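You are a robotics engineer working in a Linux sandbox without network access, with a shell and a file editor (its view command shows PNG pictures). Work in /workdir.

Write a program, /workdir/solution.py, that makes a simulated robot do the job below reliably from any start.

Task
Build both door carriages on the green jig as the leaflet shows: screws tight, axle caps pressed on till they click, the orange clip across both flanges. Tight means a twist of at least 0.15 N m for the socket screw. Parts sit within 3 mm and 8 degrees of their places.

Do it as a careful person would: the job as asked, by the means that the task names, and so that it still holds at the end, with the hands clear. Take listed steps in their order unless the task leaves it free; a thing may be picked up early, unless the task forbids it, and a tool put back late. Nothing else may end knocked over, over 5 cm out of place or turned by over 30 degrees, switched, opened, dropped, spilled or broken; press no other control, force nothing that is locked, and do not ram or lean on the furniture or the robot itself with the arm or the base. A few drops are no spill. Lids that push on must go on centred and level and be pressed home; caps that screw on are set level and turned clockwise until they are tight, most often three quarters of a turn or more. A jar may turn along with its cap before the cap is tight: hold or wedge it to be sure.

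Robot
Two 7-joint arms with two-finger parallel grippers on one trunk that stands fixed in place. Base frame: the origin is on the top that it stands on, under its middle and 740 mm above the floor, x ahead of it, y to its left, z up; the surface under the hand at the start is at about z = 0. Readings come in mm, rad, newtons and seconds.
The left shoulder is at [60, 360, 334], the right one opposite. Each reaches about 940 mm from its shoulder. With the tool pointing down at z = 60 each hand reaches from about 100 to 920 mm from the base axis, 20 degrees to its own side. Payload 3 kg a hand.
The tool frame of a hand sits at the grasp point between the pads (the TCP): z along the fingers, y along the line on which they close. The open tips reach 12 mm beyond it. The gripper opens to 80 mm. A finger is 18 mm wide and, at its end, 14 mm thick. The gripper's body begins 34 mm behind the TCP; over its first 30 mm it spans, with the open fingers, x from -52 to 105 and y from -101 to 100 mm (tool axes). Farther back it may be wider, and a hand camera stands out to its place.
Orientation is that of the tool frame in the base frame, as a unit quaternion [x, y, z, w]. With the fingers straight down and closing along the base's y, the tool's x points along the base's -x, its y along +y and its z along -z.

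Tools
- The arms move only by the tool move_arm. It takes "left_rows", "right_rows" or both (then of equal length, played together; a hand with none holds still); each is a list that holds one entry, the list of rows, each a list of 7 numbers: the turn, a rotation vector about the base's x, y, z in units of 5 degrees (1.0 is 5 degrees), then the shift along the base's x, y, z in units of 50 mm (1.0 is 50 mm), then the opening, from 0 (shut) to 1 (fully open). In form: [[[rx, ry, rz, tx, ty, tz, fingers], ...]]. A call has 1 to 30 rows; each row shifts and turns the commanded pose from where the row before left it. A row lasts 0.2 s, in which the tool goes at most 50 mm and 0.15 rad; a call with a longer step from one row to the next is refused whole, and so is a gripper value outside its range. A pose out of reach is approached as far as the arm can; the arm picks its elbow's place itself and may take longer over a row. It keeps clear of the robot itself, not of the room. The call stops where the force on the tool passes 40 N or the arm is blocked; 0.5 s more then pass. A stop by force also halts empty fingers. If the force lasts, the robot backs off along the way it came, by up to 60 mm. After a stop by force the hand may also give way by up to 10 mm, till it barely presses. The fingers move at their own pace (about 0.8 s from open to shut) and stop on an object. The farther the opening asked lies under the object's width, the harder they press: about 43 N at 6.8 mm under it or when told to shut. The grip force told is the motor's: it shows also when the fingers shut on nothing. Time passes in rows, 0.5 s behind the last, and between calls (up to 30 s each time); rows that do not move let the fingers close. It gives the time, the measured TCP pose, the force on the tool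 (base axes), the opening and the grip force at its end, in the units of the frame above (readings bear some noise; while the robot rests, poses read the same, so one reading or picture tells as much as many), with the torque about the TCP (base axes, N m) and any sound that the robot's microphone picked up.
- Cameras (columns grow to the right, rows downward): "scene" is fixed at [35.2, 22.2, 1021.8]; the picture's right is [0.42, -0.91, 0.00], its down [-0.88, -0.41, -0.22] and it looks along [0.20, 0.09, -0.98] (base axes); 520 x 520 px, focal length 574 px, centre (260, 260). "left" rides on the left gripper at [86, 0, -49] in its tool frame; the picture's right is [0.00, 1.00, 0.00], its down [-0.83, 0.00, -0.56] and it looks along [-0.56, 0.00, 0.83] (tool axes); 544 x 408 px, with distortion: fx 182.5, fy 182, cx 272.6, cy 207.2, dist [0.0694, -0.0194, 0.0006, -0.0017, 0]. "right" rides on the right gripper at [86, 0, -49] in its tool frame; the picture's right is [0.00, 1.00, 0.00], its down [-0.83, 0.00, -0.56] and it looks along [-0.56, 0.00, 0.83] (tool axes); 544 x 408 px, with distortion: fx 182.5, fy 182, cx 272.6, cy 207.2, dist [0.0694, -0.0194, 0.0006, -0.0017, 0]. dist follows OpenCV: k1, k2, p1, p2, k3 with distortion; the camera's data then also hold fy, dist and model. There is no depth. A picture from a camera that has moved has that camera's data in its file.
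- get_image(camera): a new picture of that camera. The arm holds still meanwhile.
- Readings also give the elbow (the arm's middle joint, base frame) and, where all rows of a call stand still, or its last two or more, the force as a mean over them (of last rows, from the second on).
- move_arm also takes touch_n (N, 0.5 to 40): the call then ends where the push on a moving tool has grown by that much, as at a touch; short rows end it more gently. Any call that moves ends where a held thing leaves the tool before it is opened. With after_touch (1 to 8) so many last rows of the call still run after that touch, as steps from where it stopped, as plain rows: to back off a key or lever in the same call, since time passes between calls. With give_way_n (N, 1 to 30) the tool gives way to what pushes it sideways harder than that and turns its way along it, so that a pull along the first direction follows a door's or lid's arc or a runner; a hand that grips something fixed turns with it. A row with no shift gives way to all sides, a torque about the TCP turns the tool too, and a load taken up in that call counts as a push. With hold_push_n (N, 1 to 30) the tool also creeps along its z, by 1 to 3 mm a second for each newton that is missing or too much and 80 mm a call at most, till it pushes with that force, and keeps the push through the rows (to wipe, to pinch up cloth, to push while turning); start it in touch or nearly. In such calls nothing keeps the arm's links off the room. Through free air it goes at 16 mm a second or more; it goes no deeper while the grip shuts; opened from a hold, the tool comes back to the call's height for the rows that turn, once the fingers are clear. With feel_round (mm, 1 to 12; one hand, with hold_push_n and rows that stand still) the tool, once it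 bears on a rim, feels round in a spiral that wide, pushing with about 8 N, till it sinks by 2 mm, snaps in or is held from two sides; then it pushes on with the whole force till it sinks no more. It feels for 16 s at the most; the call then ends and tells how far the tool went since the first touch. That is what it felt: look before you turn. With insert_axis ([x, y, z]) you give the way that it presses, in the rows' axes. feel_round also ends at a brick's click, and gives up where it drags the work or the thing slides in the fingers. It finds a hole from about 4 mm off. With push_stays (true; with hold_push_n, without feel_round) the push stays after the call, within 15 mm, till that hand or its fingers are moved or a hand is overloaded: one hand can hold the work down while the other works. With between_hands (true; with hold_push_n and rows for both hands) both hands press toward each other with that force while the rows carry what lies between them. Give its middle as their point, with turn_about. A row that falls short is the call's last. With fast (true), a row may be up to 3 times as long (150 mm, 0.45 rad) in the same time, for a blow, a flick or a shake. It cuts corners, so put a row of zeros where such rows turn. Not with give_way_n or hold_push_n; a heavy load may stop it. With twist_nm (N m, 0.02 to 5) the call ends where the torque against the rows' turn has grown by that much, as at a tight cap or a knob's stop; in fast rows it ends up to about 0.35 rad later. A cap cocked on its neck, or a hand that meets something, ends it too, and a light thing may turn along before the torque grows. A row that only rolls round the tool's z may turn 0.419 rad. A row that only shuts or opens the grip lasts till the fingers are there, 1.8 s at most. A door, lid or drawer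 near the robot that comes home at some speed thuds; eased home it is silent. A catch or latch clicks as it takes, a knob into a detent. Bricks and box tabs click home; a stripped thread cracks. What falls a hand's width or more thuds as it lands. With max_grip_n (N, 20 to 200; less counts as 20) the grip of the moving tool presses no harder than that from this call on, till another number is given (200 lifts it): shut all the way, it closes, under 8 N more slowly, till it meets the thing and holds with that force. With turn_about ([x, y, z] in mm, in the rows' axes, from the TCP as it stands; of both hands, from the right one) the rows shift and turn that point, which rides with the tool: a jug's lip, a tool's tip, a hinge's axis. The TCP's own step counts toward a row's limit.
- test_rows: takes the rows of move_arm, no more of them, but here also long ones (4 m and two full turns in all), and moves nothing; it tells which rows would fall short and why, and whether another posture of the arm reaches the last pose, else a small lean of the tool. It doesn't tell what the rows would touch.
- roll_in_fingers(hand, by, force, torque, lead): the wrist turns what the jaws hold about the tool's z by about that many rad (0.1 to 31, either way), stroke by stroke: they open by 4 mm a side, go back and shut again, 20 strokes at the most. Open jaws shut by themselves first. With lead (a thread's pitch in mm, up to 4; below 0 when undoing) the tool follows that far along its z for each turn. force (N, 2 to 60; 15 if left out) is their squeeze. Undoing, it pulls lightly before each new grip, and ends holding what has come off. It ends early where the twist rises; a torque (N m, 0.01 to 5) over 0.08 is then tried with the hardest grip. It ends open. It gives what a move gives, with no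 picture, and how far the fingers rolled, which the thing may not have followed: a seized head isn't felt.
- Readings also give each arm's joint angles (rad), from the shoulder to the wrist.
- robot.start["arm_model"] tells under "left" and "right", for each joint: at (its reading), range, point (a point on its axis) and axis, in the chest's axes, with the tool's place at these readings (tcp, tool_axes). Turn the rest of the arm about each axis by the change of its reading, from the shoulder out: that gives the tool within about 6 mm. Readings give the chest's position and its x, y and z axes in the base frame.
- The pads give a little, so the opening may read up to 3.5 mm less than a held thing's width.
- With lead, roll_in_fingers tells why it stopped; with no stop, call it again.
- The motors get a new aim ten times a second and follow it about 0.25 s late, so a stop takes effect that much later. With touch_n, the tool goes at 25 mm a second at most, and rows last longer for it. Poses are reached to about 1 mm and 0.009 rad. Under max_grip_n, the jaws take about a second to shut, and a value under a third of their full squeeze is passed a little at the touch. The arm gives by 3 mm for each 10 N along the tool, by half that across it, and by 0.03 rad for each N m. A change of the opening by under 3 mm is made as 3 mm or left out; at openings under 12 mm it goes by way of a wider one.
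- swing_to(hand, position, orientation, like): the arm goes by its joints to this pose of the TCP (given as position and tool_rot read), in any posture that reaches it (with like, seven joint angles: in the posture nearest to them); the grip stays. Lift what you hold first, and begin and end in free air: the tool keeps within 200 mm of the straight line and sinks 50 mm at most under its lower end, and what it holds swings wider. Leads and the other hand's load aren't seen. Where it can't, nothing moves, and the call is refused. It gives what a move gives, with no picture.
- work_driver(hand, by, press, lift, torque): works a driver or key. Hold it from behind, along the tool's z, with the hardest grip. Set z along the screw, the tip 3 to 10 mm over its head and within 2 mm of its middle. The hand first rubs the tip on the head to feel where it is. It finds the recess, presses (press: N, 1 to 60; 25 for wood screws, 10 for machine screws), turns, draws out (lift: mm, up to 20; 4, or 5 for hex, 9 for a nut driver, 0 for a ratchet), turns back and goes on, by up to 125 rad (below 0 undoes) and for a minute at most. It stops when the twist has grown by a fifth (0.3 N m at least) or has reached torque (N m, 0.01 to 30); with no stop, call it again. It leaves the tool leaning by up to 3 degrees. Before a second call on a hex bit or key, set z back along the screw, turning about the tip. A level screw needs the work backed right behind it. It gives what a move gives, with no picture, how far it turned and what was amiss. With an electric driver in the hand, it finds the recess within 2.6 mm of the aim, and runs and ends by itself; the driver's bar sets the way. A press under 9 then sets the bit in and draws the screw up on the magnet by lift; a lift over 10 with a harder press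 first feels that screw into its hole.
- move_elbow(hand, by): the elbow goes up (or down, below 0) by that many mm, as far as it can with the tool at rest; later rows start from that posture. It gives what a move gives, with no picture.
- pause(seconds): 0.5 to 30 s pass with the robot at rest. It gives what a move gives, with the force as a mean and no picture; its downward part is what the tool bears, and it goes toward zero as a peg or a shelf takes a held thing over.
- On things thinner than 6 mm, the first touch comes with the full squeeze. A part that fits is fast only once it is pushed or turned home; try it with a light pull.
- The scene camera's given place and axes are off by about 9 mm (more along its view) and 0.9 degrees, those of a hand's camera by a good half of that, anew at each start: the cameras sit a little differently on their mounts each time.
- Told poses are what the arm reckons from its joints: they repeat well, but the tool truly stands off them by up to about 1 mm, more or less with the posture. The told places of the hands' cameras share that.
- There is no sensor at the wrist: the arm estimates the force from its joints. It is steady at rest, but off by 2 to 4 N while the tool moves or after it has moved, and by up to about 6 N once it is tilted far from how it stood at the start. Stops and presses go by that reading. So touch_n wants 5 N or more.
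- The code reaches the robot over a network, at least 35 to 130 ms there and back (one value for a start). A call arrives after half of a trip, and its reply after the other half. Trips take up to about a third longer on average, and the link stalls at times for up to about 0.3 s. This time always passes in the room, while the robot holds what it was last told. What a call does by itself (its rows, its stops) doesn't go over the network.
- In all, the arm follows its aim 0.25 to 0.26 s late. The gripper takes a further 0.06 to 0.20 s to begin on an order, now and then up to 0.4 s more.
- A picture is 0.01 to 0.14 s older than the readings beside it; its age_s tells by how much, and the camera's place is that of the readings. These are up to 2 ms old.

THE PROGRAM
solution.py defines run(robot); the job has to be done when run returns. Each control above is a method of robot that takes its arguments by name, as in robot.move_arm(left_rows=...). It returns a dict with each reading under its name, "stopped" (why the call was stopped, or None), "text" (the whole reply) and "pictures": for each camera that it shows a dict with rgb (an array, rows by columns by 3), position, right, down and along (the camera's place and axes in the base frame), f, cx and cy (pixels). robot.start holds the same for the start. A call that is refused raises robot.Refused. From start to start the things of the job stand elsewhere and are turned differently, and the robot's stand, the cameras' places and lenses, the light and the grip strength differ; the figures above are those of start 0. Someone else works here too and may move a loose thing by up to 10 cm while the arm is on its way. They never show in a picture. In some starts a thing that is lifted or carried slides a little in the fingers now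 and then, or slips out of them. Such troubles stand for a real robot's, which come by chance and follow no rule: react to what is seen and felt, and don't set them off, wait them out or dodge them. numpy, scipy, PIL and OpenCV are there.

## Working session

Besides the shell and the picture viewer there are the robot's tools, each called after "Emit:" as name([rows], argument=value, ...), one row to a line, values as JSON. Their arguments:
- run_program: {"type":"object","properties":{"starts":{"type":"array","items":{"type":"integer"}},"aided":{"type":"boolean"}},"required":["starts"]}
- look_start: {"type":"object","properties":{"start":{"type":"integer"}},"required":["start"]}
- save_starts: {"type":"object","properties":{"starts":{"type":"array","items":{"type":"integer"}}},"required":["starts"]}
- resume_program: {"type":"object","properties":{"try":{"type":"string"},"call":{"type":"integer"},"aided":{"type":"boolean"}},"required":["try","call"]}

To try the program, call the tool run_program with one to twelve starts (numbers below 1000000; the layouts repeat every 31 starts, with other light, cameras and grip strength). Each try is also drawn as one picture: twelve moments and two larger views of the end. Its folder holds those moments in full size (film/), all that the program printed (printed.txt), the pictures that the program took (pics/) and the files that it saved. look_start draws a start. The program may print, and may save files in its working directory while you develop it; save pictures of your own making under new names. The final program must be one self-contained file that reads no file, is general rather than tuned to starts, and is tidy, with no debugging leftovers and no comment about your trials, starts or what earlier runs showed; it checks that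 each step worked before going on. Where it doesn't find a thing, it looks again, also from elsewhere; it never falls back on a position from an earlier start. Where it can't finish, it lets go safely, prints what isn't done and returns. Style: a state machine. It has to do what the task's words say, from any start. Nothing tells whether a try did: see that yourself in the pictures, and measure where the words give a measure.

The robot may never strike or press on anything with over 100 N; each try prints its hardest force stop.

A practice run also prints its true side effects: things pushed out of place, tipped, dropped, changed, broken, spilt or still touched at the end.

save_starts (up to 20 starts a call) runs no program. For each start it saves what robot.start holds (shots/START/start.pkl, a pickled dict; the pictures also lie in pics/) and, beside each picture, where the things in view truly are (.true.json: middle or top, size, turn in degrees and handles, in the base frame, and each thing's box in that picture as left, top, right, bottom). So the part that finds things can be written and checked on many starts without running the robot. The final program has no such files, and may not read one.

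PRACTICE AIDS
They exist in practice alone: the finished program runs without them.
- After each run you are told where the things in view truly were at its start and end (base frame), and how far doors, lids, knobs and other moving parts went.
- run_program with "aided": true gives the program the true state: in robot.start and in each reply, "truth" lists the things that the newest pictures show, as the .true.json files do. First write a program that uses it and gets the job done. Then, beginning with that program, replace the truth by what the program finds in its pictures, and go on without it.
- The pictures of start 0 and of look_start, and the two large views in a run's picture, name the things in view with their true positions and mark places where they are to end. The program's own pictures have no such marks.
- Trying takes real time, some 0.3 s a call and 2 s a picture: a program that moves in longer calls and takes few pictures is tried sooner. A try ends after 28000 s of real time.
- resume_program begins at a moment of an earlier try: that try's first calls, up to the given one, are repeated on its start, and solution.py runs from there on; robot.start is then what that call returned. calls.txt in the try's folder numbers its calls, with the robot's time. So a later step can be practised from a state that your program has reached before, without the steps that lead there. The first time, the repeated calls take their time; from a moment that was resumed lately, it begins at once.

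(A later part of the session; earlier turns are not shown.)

```bash
cd /workdir; cat src/60_arm.py
```

```text
# ---------------------------------------------------------------------------------------------- motion

STILL = (0.0,) * 6
LANES = np.arange(-6, 7) * 22.0                 # how far a carried part may pass beside the straight way
LEVELS = (20, 32, 44, 54, 62, 75, 95, 120, 150)             # how high it may pass over the table


class Blocked(Trouble):
    """The arm did not get where it was sent."""


class Dropped(Trouble):
    """The part left the fingers."""


def cheapest_lanes(costs):
    """For each stage the lane of the cheapest way through a grid of costs, from the middle lane back to it."""
    count = costs.shape[1]
    change = np.abs(np.arange(count)[:, None] - np.arange(count))
    lengths = np.where(change <= 1, np.hypot(change, 1), 1e9)
    totals, choices = np.where(np.arange(count) == count // 2, 0, np.inf), []
    for before, after in zip(costs, costs[1:]):
        options = totals + lengths * (before + after[:, None])
        totals, choices = options.min(1), [options.argmin(1), *choices]
    lanes = [count // 2]
    for choice in choices:
        lanes.insert(0, choice[lanes[0]])
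    return lanes


class Link:
    """Calls the robot and keeps its latest readings."""

    def __init__(self, robot):
        self.robot, self.readings = robot, robot.start
        self.clicks = 0                         # how many have been heard so far

    def call(self, control, **arguments):
        try:
            reply = getattr(self.robot, control)(**arguments)
        except self.robot.Refused as refusal:
            raise Blocked(f'{control} was refused: {refusal}') from None
        heard = reply['text'].partition('heard:')[2]
        self.clicks += 'snap' in heard or 'click' in heard
        if control in ('move_arm', 'swing_to'):
            self.readings = reply
        return reply


class Arm:
    """Moves one arm: straight short moves, and travel along planned ways."""

    def __init__(self, link, room, side):
        start = link.robot.start
        self.link, self.room, self.side = link, room, side
        self.sign = 1 if side == 'right' else -1
        self.chain = Chain(start['arm_model'][side], np.array(start['chest position']), self.sign)
        self.foot = Thing(FOOT, frame(*self.chain.shoulder[:2]))
        self.camera = Camera()
        self.order = float(np.clip(self.opening, 0, 80))       # the opening that the fingers are told to keep
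        self.load = None                                       # the carried part, in the tool frame
        self.berth = tool_frame(*self.chain.shoulder[:2] + [185, -295 * self.sign], 270, -58 * self.sign)
        self.parking = self.chain.solve(self.berth[None])[0][0]
        room.arms.append(self)

    def reading(self, name):
        return np.array(self.link.readings[f'{self.side}_{name}'], float)

    @property
    def told(self):
        return rigid(self.reading('position'), Rotation.from_quat(self.reading('tool_rot')).as_matrix())

    @property
    def pose(self):
        return shifted(self.told @ self.camera.fingers, self.camera.lag + self.camera.shift)

    def as_told(self, pose):
        return shifted(pose, -self.camera.lag - self.camera.shift) @ inverse(self.camera.fingers)

    @property
    def joints(self):
        return self.reading('joint angles')

    @property
    def opening(self):
        return float(self.reading('opening'))

    def look(self):
        picture = self.link.call('get_image', camera=self.side)['pictures'][self.side]
        others = np.vstack([arm.balls(arm.joints) for arm in self.room.arms if arm is not self])
        return View(self.camera, picture, self.told, self.opening, others)

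    def balls(self, joints):
        pose, limbs = self.chain.limbs(joints[None])
        hand = np.array([(0, y, z, 48) for y in (-62, 0, 62) for z in (-30, -90)] + [(80, 0, -60, 35)]
                        + ball_row((0, 0, -140), (0, 0, -240), 55, 3), float)
        return np.vstack([limbs[0], np.c_[carry(pose[0], hand[:, :3]), hand[:, 3]]])

    def clearance(self, joints, opening=None, skip=()):
        return self.room.clearance(self, joints, self.opening if opening is None else opening, self.load, skip)

    def rows(self, steps):
        """The argument that gives this hand a row for each step (turn in rad, shift in mm)."""
        rows = [[*np.degrees(step[:3]) / 5, *step[3:] / 50, self.order / 80] for step in np.array(steps, float)]
        return {f'{self.side}_rows': [np.array(rows).tolist()]}

    def steps(self, poses):
        stops = np.array([self.told, *map(self.as_told, poses)])
        return np.c_[turn_between(stops[:-1], stops[1:]), np.diff(stops[:, :3, 3], axis=0)]

    def play(self, steps, **options):
        """One call that makes the steps; gives the reason if it stopped."""
        reply = self.link.call('move_arm', **self.rows(steps), **options)
        self.check_load()
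        return reply['stopped']

    def send(self, poses, rests=0, **options):
        """One call that leads the tool from where it is through the poses."""
        return self.play([*self.steps(poses), *[STILL] * rests], **options)

    def reaches(self, pose):
        """Whether the robot itself knows a posture for the pose that is clear of its body."""
        return 'no clear posture' not in self.link.call('test_rows', **self.rows(self.steps([pose])))['text']

    def check_load(self):
        if self.load and self.opening < 1.5:
            self.load = None
            self.room.traces.append(self.pose[:3, 3] * [1, 1, 0])
            raise Dropped('the part left the fingers')

    def move(self, poses, rests=0):
        """Follows the poses through free air."""
        for first in range(0, len(poses), 28):
            batch = poses[first:first + 28]
            stopped = self.send(batch, rests if first + 28 >= len(poses) else 0)
            if not stopped and 4 < gap(self.pose, batch[-1])[0] < 12:
                stopped = self.send(between(self.pose, batch[-1], 12, 0.12), 1)
            distance, angle = gap(self.pose, batch[-1])
            if stopped or distance > 4 or angle > 3:
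                raise Blocked(stopped or f'the {self.side} arm fell short')

    def line(self, goal, step=20.0, rests=0):
        self.move(between(self.pose, goal, step, 0.12), rests)

    def withdraw(self, by, step=14.0):
        """Draws the tool back from the work; if the usual way is barred, along the fingers or straight up."""
        start = self.pose
        for goal in backed_off(start, by), start @ frame(z=-by), shifted(start, by * UP):
            with suppress(Blocked):
                return self.line(goal, step, rests=1)
        raise Blocked(f'the {self.side} hand could not draw back')

    def settle(self, goal, step=20.0):
        """A straight move that is repeated until the tool stands well over the goal."""
        for _ in range(3):
            self.line(goal, step, rests=1)
            if norm((self.pose - goal)[:2, 3]) < 0.45:
                return

    def feel(self, goal, force=7.0, step=4.0):
        """Goes toward the goal until something pushes back with that force, and leaves no push on it."""
        poses = between(self.pose, goal, step, 0.1)
        if not any(self.send(poses[first:first + 30], touch_n=force) for first in range(0, len(poses), 30)):
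            lag = (self.pose - goal)[:3, 3]
            if 1.5 < norm(lag) < 15:
                self.play([(0, 0, 0, *lag)])

    def feel_round(self, reach, force):
        """Presses the part down on a rim and circles until it sinks in."""
        self.play([STILL] * 3, hold_push_n=force, feel_round=reach, insert_axis=[0, 0, -1])

    def roll(self, degrees, **options):
        """Turns the tool about its own z, which is clockwise from above; tells whether it was stopped."""
        count = int(abs(degrees) // 20) + 1
        return bool(self.play([[*self.told[:3, 2] * np.radians(degrees) / count, 0, 0, 0]] * count, **options))

    def grip(self, opening):
        self.order = float(np.clip(opening, 0, 80))
        if opening > 0:
            self.load = None
        self.play([STILL])

    def swing(self, pose, posture):
        """Goes to a near pose by the joints, which puts the elbow right; close to things it rises for that."""
        room = self.clearance(np.linspace(self.joints, posture, 9))
        rise = 30 * UP * (pose[2, 3] < 50 or room.min() < min(room[0], room[-1], 8) - 3)
        if rise.any():
            self.line(shifted(self.pose, rise))
        told = self.as_told(shifted(pose, rise))
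        reply = self.link.call('swing_to', hand=self.side, position=told[:3, 3].tolist(), like=posture.tolist(),
                               orientation=Rotation.from_matrix(told[:3, :3]).as_quat().tolist())
        self.check_load()
        if reply['stopped']:
            raise Blocked(reply['stopped'])
        if rise.any():
            self.line(pose)

    def stretch(self, start, end, step):
        """Postures between two others, near enough together to be rows of one call."""
        poses = self.chain.forward(np.linspace(start, end, 13))[0]
        most = max(norm(np.diff(poses[:, :3, 3], axis=0)).max() / step,
                   norm(turn_between(poses[:-1], poses[1:])).max() / 0.125, np.abs(end - start).max() / 12 / 0.2)
        return np.linspace(start, end, max(1, int(np.ceil(12 * most))) + 1)[1:]

    def detours(self, start, end):
        """Lists of postures to pass on the way, the plainest first."""
        yield []
        ends = np.array([start, end])
        poses = self.chain.forward(ends)[0]
        outward = unit((poses[:, :3, 3] - self.chain.shoulder) * [1, 1, 0])
        for height, out in ((25, 0), (60, 15), (110, 30), (110, -60), (190, 40), (190, -90)):
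            raised, fine = self.chain.solve(shifted(poses, height * UP + out * outward), ends)
            if fine.any():
                yield list(raised[fine])
        random = np.random.default_rng(0)
        for count in range(150):
            vias = ends + random.normal(size=(2, 7)) * [0.35, 0.3, 0, 0.3, 0.3, 0.35, 0.6] - [0, 0.25, 0, 0, 0, 0, 0]
            vias = np.clip(vias, self.chain.low + 0.2, self.chain.high - [0.2, 0.2, 0.2, 0.06, 0.2, 0.2, 0.2])
            yield [vias.mean(0)] if count % 3 == 0 else list(vias)

    def lattice(self, goal, end):
        """Tool poses, by stage and lane, that would rest the carried part on the table on its way to the goal."""
        start, middle = self.pose, self.load.middle
        sweep = self.chain.forward(np.linspace(self.joints, end, 12))[0]
        yaw = np.diff(np.unwrap(np.arctan2(sweep[:, 1, 1], sweep[:, 0, 1]))).sum()
        lean = turn_between(start, frame(yaw=-np.degrees(yaw)) @ goal)
        way = (carry(goal, middle) - carry(start, middle)) * [1, 1, 0]
        shares = np.linspace(0, 1, int(max(norm(way) / 22, abs(yaw) / 0.24, norm(lean) / 0.12)) + 3)[:, None]
        turns = (Rotation.from_rotvec(shares * yaw * UP) * Rotation.from_rotvec(shares * lean)).as_matrix() @ start[:3, :3]
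        places = carry(start, middle) + shares * way - turns @ middle
        places[:, 2] = -(turns[:, 2] @ self.load.skin.T).min(1)
        poses = np.array([[rigid(place + lane * np.cross(UP, unit(way)), turn) for lane in LANES]
                          for place, turn in zip(places, turns)])
        return poses, np.repeat((self.joints + shares * (end - self.joints))[:, None], len(LANES), 1)

    def low_way(self, goal, end, opening):
        """Postures that carry a part level, low and mostly over bare table, where a slip does least harm; or None."""
        poses, seeds = self.lattice(goal, end)
        below = carry(poses.reshape(-1, 4, 4), self.load.middle[None]).reshape(*poses.shape[:2], 3) * [1, 1, 0] + 4 * UP
        clutter = np.min([thing.distance(below) for thing in self.room.things], 0) < self.load.kind.radius + 8
        costs, heights, pending = np.full(clutter.shape, np.inf), np.zeros(clutter.shape), np.ones_like(clutter)
        for level in LEVELS:
            if pending.any():
                postures, fine = self.chain.solve(shifted(poses[pending], level * UP), seeds[pending], seeds[pending, 2])
                room = np.where(fine, self.clearance(postures, opening), -FAR)
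                cost = 1 + (level / 40) ** 2 + 3 * clutter[pending] + np.maximum(11 - room, 0) ** 2
                cost += 40 * np.maximum(postures[:, 3] - self.chain.high[3] + 0.15, 0)
                heights[pending] = np.where(cost < costs[pending], level, heights[pending])
                costs[pending] = np.minimum(cost, costs[pending])
                pending[pending] = room < 11
        lanes = cheapest_lanes(costs)
        stops, heights, seeds = (grid[np.arange(len(lanes)), lanes] for grid in (poses, heights, seeds))
        heights[[0, -1]] = np.maximum(heights[[0, -1]], [self.pose[2, 3], goal[2, 3]] - stops[[0, -1], 2, 3])
        heights = maximum_filter1d(heights, 3)
        stops = [self.pose, *shifted(stops, heights[:, None] * UP), goal]
        legs = [between(a, b, 32, 0.125) for a, b in zip(stops, stops[1:])]
        seeds = np.repeat(np.vstack([seeds, end]), [len(leg) for leg in legs], 0)
        path, fine = self.chain.solve(np.concatenate(legs), seeds, seeds[:, 2])
        room = self.clearance(path, opening)
        smooth = np.abs(np.diff(np.vstack([self.joints, path]), axis=0)).max() < 0.4
        return path if fine.all() and smooth and room.min() >= min(room[0] - 1, room[-1] - 1, 4) else None

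    def route(self, end, opening, step):
        """Postures that lead to the end posture and keep well clear of the room."""
        start, best = self.joints, (-np.inf, None)
        ends = self.clearance(np.array([start, end]), opening)
        for count, vias in enumerate(self.detours(start, end)):
            stops = [start, *vias, end]
            path = np.vstack([self.stretch(a, b, step) for a, b in zip(stops, stops[1:])])
            dense = np.vstack([path, (path + np.vstack([start, path[:-1]])) / 2])
            away = norm((dense[:, None] - [start, end]) * [1, 1, 0.5, 1, 0.4, 0.6, 0.3])
            wanted = np.minimum(12, (np.minimum(ends, 12) - 1 + 30 * away).min(1))
            spare = (self.clearance(dense, opening) - wanted).min()
            if spare >= 0:
                return path
            best = max(best, (spare - 0.01 * len(path), path), key=lambda entry: entry[0])
            if count > 30 and best[0] > -7:
                break
        if best[0] < -9:
            raise Blocked(f'no clear way for the {self.side} arm')
        return best[1]

    def strays(self, postures, planned):
        """How far the elbow is from its planned place; huge where a joint is at its end."""
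        elbows = self.chain.forward(np.vstack([postures, planned]))[1][:, 3]
        inside = ((postures > self.chain.low + 0.01) & (postures < self.chain.high - 0.01)).all(1)
        twisted = np.abs(postures - planned)[:, [2, 4]].max(1) > 1.1
        return np.where(inside & ~twisted, norm(elbows[:len(postures)] - elbows[len(postures):]), np.inf)

    def travel(self, goal, posture=None, opening=None):
        """Goes to the goal by a planned way, putting the elbow back wherever the robot would let it drift."""
        if posture is None:
            (posture,), (fine,) = self.chain.solve(goal[None])
            if not fine:
                raise Blocked(f'out of reach of the {self.side} arm')
        if opening is not None:
            self.order = float(opening)
        width = max(self.opening, self.order)
        path = self.low_way(goal, posture, width) if self.load else None
        if path is None:
            path = self.route(posture, width, 26.0 if self.load else 42.0)
        poses = self.chain.forward(path)[0]
        poses[-1] = goal
        done = 0
        while done < len(path):
            postures = self.chain.track(self.joints, poses[done:])
            floor = np.minimum(self.clearance(path[done:], width), 5) - 2
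            fine = (self.strays(postures, path[done:]) < 110) & (self.clearance(postures, width) >= floor)
            count = len(fine) if fine.all() else int(np.argmin(fine))
            self.move(poses[done:done + count], rests=int(fine.all()))
            done += count
            if done < len(path):
                self.swing(poses[done], path[done])
                done += 1
        if self.strays(self.joints[None], posture[None])[0] > 60:
            self.swing(goal, posture)
        if abs(self.opening - self.order) > 3 and self.order > 0:
            self.grip(self.order)

    def park(self):
        if gap(self.pose, self.berth)[0] > 10:
            self.room.working = None
            self.travel(self.berth)
```

```bash
cd /workdir; cat src/70_plan.py
```

```text
# -------------------------------------------------------------------------------------------- planning

@dataclass(eq=False)
class Place:
    """Where one part belongs: at its anchors, which are points on the places that carry it."""
    name: str
    kind: Kind
    anchors: list
    entry: float = 0.0                          # how far above its seat the part first meets what carries it
    drop: float = 0.0                           # how far above its seat it is let go
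    part: Thing = None
    done: bool = False

    @property
    def seat(self):
        poses = [carrier.pose for carrier, _ in self.anchors]
        points = np.array([carry(pose, point) for pose, (_, point) in zip(poses, self.anchors)])
        along = points[-1] - points[0] if len(points) > 1 else poses[0][:3, 0]
        return frame(*points.mean(0), np.degrees(np.arctan2(along[1], along[0])))

    @property
    def pose(self):
        return self.part.pose if self.part else self.seat

    @property
    def hover(self):
        """How far above its seat the part is clear of everything on the jig."""
        return 58 - self.seat[2, 3]


def lay_out(jig):
    """All places, in the leaflet's order."""
    base = Place('jig', JIG, [], part=jig)
    brackets = [Place(f'{side} bracket', BRACKET, [(base, (x, 1, 18))], 10) for side, x in (('left', -75), ('right', 75))]
    blocks = [Place(f'block on the {on.name}', BLOCK, [(on, (0, 7, 4))], 6) for on in brackets]
    screws = [Place(f'screw in the {on.name}', SCREW, [(on, (0, -13.5, 0))], 14, 2.2) for on in blocks]
    axles = [(f'{side} axle of the {on.name}', on, x) for on in brackets for side, x in (('left', -37), ('right', 37))]
    wheels = [Place(f'wheel on the {name}', WHEEL, [(on, (x, 15.5, 6))], 19.5, 3.5) for name, on, x in axles]
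    caps = [Place(f'cap on the {name}', CAP, [(on, (x, 15.5, 19))], 7) for name, on, x in axles]
    clip = Place('clip', CLIP, [(brackets[0], (43, -31.5, 15)), (brackets[1], (-43, -31.5, 15))], 11)
    return brackets + blocks + screws + wheels + caps + [clip]


@dataclass
class Site:
    """A spot for the fingers on a part that lies in its usual way, in the frame of the top under it."""
    pose: np.ndarray                            # the fingers close along its y
    width: float
    cost: float = 0.0
    fits: bool = True                           # whether the part can go to its place in this grip


SITES = {
    BRACKET: [Site(frame(x, -31.5, 12.5 + 2 * (x != 0)), 4, abs(x) / 8, abs(x) < 30) for x in (0, -26, 26, -46, 46)],
    BLOCK: [Site(frame(0, y, 8, 90), 22, abs(y) / 3) for y in (0, -14, 14)]
    + [Site(frame(z=8), 51, 2, False), Site(frame(0, -6, 7, roll=90), 14, 2, False)],
    SCREW: [Site(frame(21.6, 0, 6.2), 13), Site(frame(13, 0, 6.2, 90), 27, 3, False)],
    WHEEL: [Site(frame(0, 0, 6.5, yaw), 34) for yaw in range(0, 180, 15)] + [Site(frame(z=6, roll=90), 12, 2, False)],
    CAP: [Site(frame(0, 0, 6.5, yaw), 16) for yaw in range(0, 180, 15)] + [Site(frame(z=6, roll=90), 12, 2, False)],
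    CLIP: [Site(frame(x, 0, 8), 14, abs(x) / 6, abs(x) < 20) for x in (0, -15, 15, -34, 34)]
    + [Site(frame(x, 0, 9, roll=90), 18, 2, False) for x in (0, -34, 34)],
}
LANDINGS = {        # ways to let a stray part go: its axis, that axis's angle from upright, leeway, turns still needed
    BRACKET: [(2, 0, 30, 0), (2, 90, 20, 1)],
    BLOCK: [(2, 0, 25, 0), (0, 0, 20, 1), (0, 180, 20, 1)],
    SCREW: [(2, 79, 35, 0)],
    WHEEL: [(2, 0, 45, 0), (2, 180, 45, 0)],
    CAP: [(2, 0, 33, 0), (2, 90, 22, 1)],
    CLIP: [(2, 0, 15, 0), (0, 0, 3, 1), (0, 180, 3, 1)],
}


@dataclass
class Manner:
    """A family of grips that is tried at each site."""
    tilts: tuple
    skews: tuple = (0,)                         # degrees by which the closing fingers may turn the part
    lifts: tuple = (0, 2.5)                     # how far above the site the fingers may stay
    shorts: tuple = (0,)                        # how far short of the site they may stay
    spares: tuple = (15, 7)                     # how much wider than the part they open
    swivels: tuple = (0.0,)                     # how far the elbow is swung aside
    rise: float = 55.0                          # how far back from the grip the way in begins
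    slack: float = 0.0                          # how much nearer than usual the hand may come to its own arm
    least: float = 0.0                          # the room that has to be left beyond the usual margins


FITTING = Manner((0, 11, -11), lifts=(0,))
FITTING_SCREW = Manner((45, 41, 49), lifts=(0,))
PLAIN = Manner((0, 11, -11, 22, -22, 34, 45, 53, -45), skews=(0, 22, -22))
CRAMPED = Manner((0, -20, 20, 34, 45, 50, 53, 56), (0, 18, -18, 36, -36), (0,), (0, 2.5, 5), (8,), (0, 0.5, -0.5),
                 rise=35, slack=13, least=-1.2)
PINCH = np.array([4.0, 8.0])                    # how far the TCP stays behind a site along the fingers, and above it
SHOVE = 55.0                                    # how far a part is pushed to get it into the open
TURN_COST = 30.0                                # of each further turn that a stray part needs
STROKE = 72.0                                   # degrees that the fingers can turn a screw between flange and block


def loosened(width):
    """The opening at which the fingers just let go of a part."""
    return max(width + 6.5, 13.0)


def lowest(tilt):
    """How low over a top the TCP of a tilted tool can be."""
    lean = np.radians(tilt)
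    return max(1.2 + TIP * np.cos(lean) + 9 * abs(np.sin(lean)), 15.2 + 1.25 * (tilt - 53))


def backed_off(poses, by):
    """Tool poses drawn back, half along the fingers and half upward."""
    return shifted(poses, by * unit(UP - poses[..., :3, 2]))


@dataclass
class Grip:
    """One way for one arm to take a part, or else to shove it."""
    arm: Arm
    thing: Thing
    manner: Manner
    local: np.ndarray                           # the tool in the frame of the top under the part
    held: np.ndarray                            # the part in the tool frame, once the fingers have closed
    width: float
    opening: float
    cost: float
    shove: np.ndarray = None                    # the shift by which the shut fingers push the part
    posture: np.ndarray = None                  # at the hover

    @property
    def pose(self):
        return self.thing.ground @ self.local

    @property
    def hover(self):
        return backed_off(self.pose, self.manner.rise)

    @property
    def load(self):
        return Thing(self.thing.kind, self.held)


def ways_to_hold(thing, manner):
    """For each grip in that manner the tool pose, the part's pose in it, its width, the room to add, and a cost."""
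    kind, fitting = thing.kind, manner in (FITTING, FITTING_SCREW)
    flips, ideal = ((0,), 45) if manner is FITTING_SCREW else ((0, 180), 0)
    lifts = PLAIN.lifts if thing.pose[2, 3] > 8 else manner.lifts
    for site in SITES[kind]:
        spot = thing.lie @ inverse(kind.rest) @ site.pose
        point, yaw, slope = spot[:3, 3], np.degrees(np.arctan2(-spot[0, 1], spot[1, 1])), np.degrees(np.arcsin(spot[2, 1].clip(-1, 1)))
        if abs(slope) > 27 or fitting and not site.fits:
            continue
        turnable = site.fits if kind is SCREW else kind.period or abs(thing.lie[2, 2]) < 0.8
        for skew in manner.skews if turnable else (0,):
            turned = frame(*point, yaw + skew) @ inverse(frame(*point, yaw, roll=slope)) @ thing.lie
            for flip, tilt, lift, short in itertools.product(flips, manner.tilts, lifts, manner.shorts):
                if short > 3 and abs(tilt) > 25 and kind is not WHEEL:
                    continue
                back = PINCH[0] * np.sin(np.radians(tilt)) + np.copysign(short, tilt)
                height = max(point[2] + PINCH[1], lowest(tilt)) + lift
                local = frame(*point[:2], height, yaw + flip + skew) @ tool_frame(back, 0, 0, 0, tilt)
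                cost = site.cost + abs(tilt - ideal) / 5 + (abs(skew) + abs(slope)) / 3 + 1.5 * (lift + short)
                yield local, inverse(local) @ turned, site.width, abs(skew) / 2, cost


TILTS = np.array([tool_frame(0, 0, 0, 0, tilt) for tilt in range(-60, 57, 2)])


def landing(load):
    """How best to lay a stray part down: a cost, the turns still needed then, and its pose over the table."""
    poses = TILTS @ load.pose
    low = carry(poses, load.kind.skin)[..., 2].min(1)
    hand = np.minimum(carry(TILTS, FINGER)[..., 2].min(1), (carry(TILTS, PALM[:, :3])[..., 2] - PALM[:, 3] - 3).min(1))
    fall = np.maximum(low - hand + 0.7, 0)
    options = [(3 * TURN_COST + 20 * np.abs(TILTS[:, 2, 0]), 3)]
    for axis, angle, leeway, turns in LANDINGS[load.kind]:
        off = np.abs(np.degrees(np.arccos(poses[:, 2, axis].clip(-1, 1))) - angle) / leeway
        options.append((np.where(off < 1, turns * TURN_COST + 18 * off ** 2, np.inf), turns))
    costs, turns = min(((costs + fall + np.maximum(fall - 5, 0) ** 2, turns) for costs, turns in options),
                       key=lambda option: option[0].min())
    best = np.argmin(costs)
    return costs[best], turns, shifted(poses[best], (fall - low)[best] * UP)


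class Planner:
    """Chooses grips, poses over the jig, free spots and viewpoints that the arms can reach without touching."""

    def __init__(self, room):
        self.room = room
        self.spoilt = []                        # tool poses from which a try came to nothing

    @contextmanager
    def trying(self, pose):
        """If what is done from this tool pose ends in trouble, others are preferred from then on."""
        try:
            yield
        except Trouble as trouble:
            if not isinstance(trouble, Dropped):
                self.spoilt.append(pose)
            raise

    def effort(self, arm, postures, poses):
        """A cost for going to each posture: for the way, for a long reach, and for having failed there."""
        start = arm.joints if arm is self.room.working else arm.parking
        cost = 0.5 * norm((postures - start) * [1, 1, 1, 1, 1, 1, 0.5]) + 1.5 * (arm is not self.room.working)
        cost += np.maximum(norm((poses[:, :3, 3] - arm.chain.shoulder)[:, :2]) - 650, 0) / 60
        for pose in self.spoilt:
            cost += 7 * ((norm(poses[:, :3, 3] - pose[:3, 3]) < 25) & (norm(turn_between(poses, pose)) < 0.3))
        return cost

    def free(self, arm, poses, opening, load=None, skip=(), seeds=None, swivel=0.0, slack=0.0):
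        """Postures for the tool poses, and the room around each; far below 0 where one is out of reach."""
        postures, fine = arm.chain.solve(poses, seeds, swivel)
        room = np.full(len(poses), -FAR)
        if fine.any():
            room[fine] = self.room.clearance(arm, postures[fine], opening, load, skip, slack)
        return postures, room

    def neighbours(self, thing, within, skip=()):
        return [other for other in self.room.obstacles if other is not thing and other not in skip
                and other.distance(thing.skin).min() < within]

    def grips(self, thing, manner, skip=()):
        """The grips on a part that touch nothing else, the best first."""
        ways, found = list(ways_to_hold(thing, manner)), []
        for arm, spare, swivel in itertools.product(self.room.arms, manner.spares, manner.swivels):
            grips = [Grip(arm, thing, manner, local, held, width, max(width + spare + more, 13),
                          cost + 2.5 * (spare < 10) + 4 * abs(swivel)) for local, held, width, more, cost in ways]
            for size in {(grip.width, grip.opening) for grip in grips}:
                found += self.sift([grip for grip in grips if (grip.width, grip.opening) == size], skip, swivel)
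        if thing.astray is not None:
            for grip in found:
                grip.cost += landing(grip.load)[0]
        elif len(manner.skews) > 1:
            for other in self.neighbours(thing, 0.4 * thing.kind.radius, skip):
                least = min(other.distance(thing.skin).min(), 1) - 0.5
                found = [grip for grip in found if other.distance(carry(grip.pose @ grip.held, thing.kind.skin)).min() > least]
        return sorted(found, key=lambda grip: grip.cost)

    def sift(self, grips, skip=(), swivel=0.0):
        """Those of some grips, all of one arm and one size, that have room."""
        arm, thing, opening, manner = grips[0].arm, grips[0].thing, grips[0].opening, grips[0].manner
        slack = manner.slack
        poses = thing.ground @ np.array([grip.local for grip in grips])
        low, room = self.free(arm, poses, opening, None, skip, None, swivel, slack)
        good = np.flatnonzero(room >= manner.least)
        if not len(good):
            return []
        hovers = backed_off(poses[good], manner.rise)
        high, above = self.free(arm, hovers, opening, None, skip, low[good], swivel, slack)
        on_the_way = self.room.clearance(arm, 0.7 * low[good] + 0.3 * high, opening, None, skip, slack)
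        others = [self.room.clearance(arm, low[good], width, None, [thing, *skip], slack) for width in (grips[0].width, opening)]
        costs = self.effort(arm, high, hovers) + 0.6 * np.maximum(7 - np.min(others, 0), 0)
        for index, posture, cost in zip(good, high, costs):
            grips[index].posture, grips[index].cost = posture, grips[index].cost + cost
        return [grips[index] for index in good[np.min([above - 2, on_the_way, *others], 0) >= manner.least]]

    def shoves(self, thing):
        """Ways to push a part into the open with the shut fingers."""
        others, ground, ways, found = self.neighbours(thing, 150), thing.ground, [], []
        for angle in range(0, 360, 15):
            way = frame(yaw=angle)[:3, 0]
            rooms = [min((other.distance(thing.skin + way * step).min() for other in others), default=FAR)
                     for step in np.linspace(0, SHOVE, 7)]
            if min(rooms) < min(rooms[0] - 1, 3) or rooms[-1] < min(rooms[0] + 8, FAR):
                continue
            for yaw, tilt, aside in itertools.product(range(0, 360, 90), CRAMPED.tilts, (0, 4, -4)):
                pose = tool_frame(0, 0, ground[2, 3] + lowest(tilt), angle + yaw, tilt)
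                tips = carry(pose, np.vstack([FINGER, FINGER * [1, -1, 1]]))
                tips, edge = (tips[tips[:, 2] < top] for top in (thing.skin[:, 2].max() + 3, ground[2, 3] + 5))
                pose[:2, 3] = (thing.middle - edge.mean(0) + aside * np.cross(UP, way))[:2]
                behind = (thing.skin @ way).min() - ((tips + pose[:3, 3] * [1, 1, 0]) @ way).max() - 3
                cost = 22 + abs(tilt) / 5 + abs(aside) - min(rooms[-1], 50) / 4
                ways.append((inverse(ground) @ shifted(pose, behind * way), cost, (SHOVE + 3) * way))
        for arm in self.room.arms if ways else []:
            for grip in self.sift([Grip(arm, thing, CRAMPED, local, LEVEL, 0, 0, cost, shove) for local, cost, shove in ways]):
                poses = np.array([shifted(grip.pose, grip.shove * share) for share in (0.25, 0.5, 0.75, 1)])
                poses = np.array([*poses, backed_off(poses[-1], 20)])
                room = self.free(arm, poses, 0, None, [thing], [grip.posture] * len(poses), slack=CRAMPED.slack)[1]
                if room.min() >= CRAMPED.least:
                    found.append(grip)
        return found

    def last_resort(self, thing):
        """The best cramped grip or shove that the robot can reach, or None."""
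        grips = sorted(self.grips(thing, CRAMPED) + self.shoves(thing), key=lambda grip: grip.cost)
        return next((grip for grip in grips[:150] if grip.arm.reaches(grip.pose)), None)

    def seating(self, arm, load, width, place, least=0.0):
        """The best pose for the tool with the part on its seat: cost, turn of the part, and posture above it."""
        turns = np.arange(0, 360, load.kind.period or 15)
        if not load.kind.period:
            turns = turns - heading(inverse(load.pose) @ frame(yaw=90)) + 90
        poses = np.array([place.seat @ frame(yaw=turn) @ inverse(load.pose) for turn in turns])
        low, room = self.free(arm, shifted(poses, (place.drop + 3.5 * (load.kind is SCREW)) * UP), loosened(width))
        hovers = shifted(poses, place.hover * UP)
        high, above = self.free(arm, hovers, width, load, seeds=low)
        across = np.abs(poses[:, :3, 1] @ place.seat[:3, 1])
        askew = {WHEEL: 1 - across, CAP: 1 - across, SCREW: across}.get(load.kind, 0)
        costs = 0.4 * self.effort(arm, high, hovers) + 3 * askew + 0.2 * np.maximum(10 - above, 0) - 3 * np.minimum(room, 0)
        costs[np.minimum(room, above) < least] = np.inf
        best = np.argmin(costs)
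        return costs[best], turns[best], high[best]

    def direct(self, thing, place):
        """The best grip in which the part can go straight to its place, or None."""
        if thing.astray is not None:
            return None
        best, seatings = None, {}
        for grip in self.grips(thing, FITTING_SCREW if thing.kind is SCREW else FITTING):
            if best and grip.cost > best.cost:
                break
            load = grip.load
            key = grip.arm, np.round(load.pose[:3, 0 if load.kind.period else 2:], 1).tobytes()
            if key not in seatings:
                seatings[key] = self.seating(grip.arm, load, grip.width, place)[0]
            grip.cost += seatings[key]
            if grip.cost < (best.cost if best else np.inf):
                best = grip
        return best

    def fetch(self, parts, place):
        """The best grip on one of the parts, and whether that part can go straight to the place in it."""
        grips = [grip for grip in (self.direct(part, place) for part in parts) if grip]
        if grips:
            return min(grips, key=lambda grip: grip.cost), True
        grips = [grip for part in parts for grip in self.grips(part, PLAIN)[:1]]
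        grips = grips or [grip for grip in map(self.clear_way, parts) if grip]
        grips = grips or [grip for grip in map(self.last_resort, parts) if grip]
        return min(grips, key=lambda grip: grip.cost, default=None), False

    def will_be_stranded(self, thing, places):
        """Whether the parts that go on before it would leave no room to take this one."""
        room, now = self.room, (self.room.fitted, self.room.loose)
        before = places[:max(k for k, place in enumerate(places) if place.kind is thing.kind)]
        room.fitted = [Thing(place.kind, place.pose) for place in before]
        room.loose = [other for other in room.loose if other is thing or all(other.kind is not place.kind for place in before)]
        stranded = not self.grips(thing, FITTING) and not self.grips(thing, PLAIN)
        room.fitted, room.loose = now
        return stranded

    def wrench(self, screw, block):
        """Arm, tool pose and posture above it, for turning the screw with the finger tips."""
        options = []
        for arm, flip in itertools.product(self.room.arms, (90, -90)):
            pose = tool_frame(*screw[:2, 3], block[2, 3] + 30.5, heading(block) + flip)
            poses = np.array([pose @ frame(z=-up, yaw=turn) for up in (35, 0) for turn in (0, -STROKE / 2, STROKE / 2)])
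            postures, fine = arm.chain.solve(poses)
            postures, fine = arm.chain.solve(poses, postures[[0] * len(poses)])
            if fine.all():
                tight = np.maximum(6 - self.room.clearance(arm, postures[:3], 19), 0).max()
                options.append((self.effort(arm, postures[:1], poses[:1])[0] + tight, arm, pose, postures[0]))
        if not options:
            raise Trouble('the screw is out of reach')
        return min(options, key=lambda option: option[0])[1:]

    def thumb(self, top):
        """Arm, tool pose and posture above it, for pressing on a level top with the tips of the shut fingers."""
        poses = np.array([tool_frame(*top[:2, 3], top[2, 3] + TIP, heading(top) + yaw) for yaw in range(0, 360, 45)])
        options = []
        for arm in self.room.arms:
            postures, room = self.free(arm, shifted(poses, 35 * UP), 13)
            room = np.minimum(room, self.free(arm, shifted(poses, 2 * UP), 0, seeds=postures)[1])
            costs = self.effort(arm, postures, poses)
            options += [(costs[index], arm, poses[index], postures[index]) for index in np.flatnonzero(room >= 0)]
        if not options:
            raise Trouble('the cap is out of reach')
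        return min(options, key=lambda option: option[0])[1:]

    def clear_way(self, thing):
        """A grip on a loose part without which the fingers could get at the thing, or None."""
        return next((grip for other in self.neighbours(thing, 45) if other in self.room.loose
                     and self.grips(thing, PLAIN, [other]) for grip in self.grips(other, PLAIN)), None)

    def open_spots(self, arm, kind):
        """Some spots of bare table, the handiest first."""
        here, jig = arm.pose[:3, 3], self.room.jig.middle
        spots = np.array([(x, y, 6) for x in range(130, 540, 20) for y in jig[1] + np.arange(-340, 341, 20)])
        spots = spots[np.abs(spots[:, 1]) < 430]
        room = np.min([thing.distance(spots) for thing in self.room.obstacles], 0) - kind.radius
        costs = norm(spots - here) / 200 + norm(spots - jig) / 150 + np.maximum(55 - room, 0) / 10
        costs[room < 12] = np.inf
        while np.isfinite(costs.min()):
            spot = spots[np.argmin(costs)]
            costs[norm(spots - spot) < 50] = np.inf
            yield spot

    def lay_down(self, grip, place):
        """Tool pose, posture above it, and the part as it will lie, for laying it where it is well taken again."""
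        arm, kind, load, fallback = grip.arm, grip.thing.kind, grip.arm.load, None
        _, turns, lie = (0, 0, kind.rest) if grip.thing.astray is None else landing(load)
        lie = shifted(lie, -carry(lie, kind.middle) * [1, 1, 0])
        lie = shifted(lie, max(0.5 - carry(lie @ inverse(load.pose), FINGER)[:, 2].min(), 0) * UP)
        for spot in itertools.islice(self.open_spots(arm, kind), 14):
            poses = np.array([frame(*spot[:2], 0, yaw) @ lie @ inverse(load.pose) for yaw in range(0, 360, 30)])
            low, below = self.free(arm, shifted(poses, 3 * UP), loosened(grip.width) + 6, load)
            high, above = self.free(arm, backed_off(poses, 25), grip.width, load, seeds=low)
            efforts = self.effort(arm, high, poses) + 0.4 * np.maximum(8 - below, 0)
            for index in [index for index in np.argsort(efforts) if min(below[index], above[index]) >= 0.5][:4]:
                lying = settled(Thing(kind, poses[index] @ load.pose), right=not turns)
                fallback = fallback or (poses[index], high[index], lying)
                again = self.grips(lying, PLAIN)[:1] if turns else filter(None, [self.direct(lying, place)])
                if any(grip.cost < max(9, turns * TURN_COST) for grip in again):
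                    return poses[index], high[index], lying
        if fallback is None:
            raise Trouble(f'no free spot for the {kind.name}')
        return fallback

    def vantage(self, point, distance, unlike):
        """Arm, tool pose and posture for a clear look at a point, from other sides than the views unlike; or None."""
        best = np.inf, None
        for arm in self.room.arms:
            turns = np.array([tool_frame(0, 0, 0, yaw, tilt) for yaw in range(0, 360, 30) for tilt in (15, 0, 32, -15)])
            sights = turns[:, :3, :3] @ unit(np.array([-0.45, 0, 0.89]))
            eyes = point - distance * sights
            poses = shifted(turns, eyes - turns[:, :3, :3] @ EYE)
            postures, room = self.free(arm, poses, arm.opening, arm.load)
            costs = self.effort(arm, postures, poses) + 0.3 * np.maximum(15 - room, 0) + 4 * sights[:, 2] + 4
            solid = self.room.fixtures + self.room.body + [other.foot for other in self.room.arms]
            for index in np.flatnonzero(room > 3):
                cost = costs[index] + 8 * any(thing.hides(point[None] + 5 * UP, eyes[index])[0] for thing in solid)
                cost += sum(30 * max(0.7 - norm(unit(view.eye - point) + sights[index]), 0) for view in unlike)
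                if cost < best[0]:
                    best = cost, (arm, poses[index], postures[index])
        return best[1]
```

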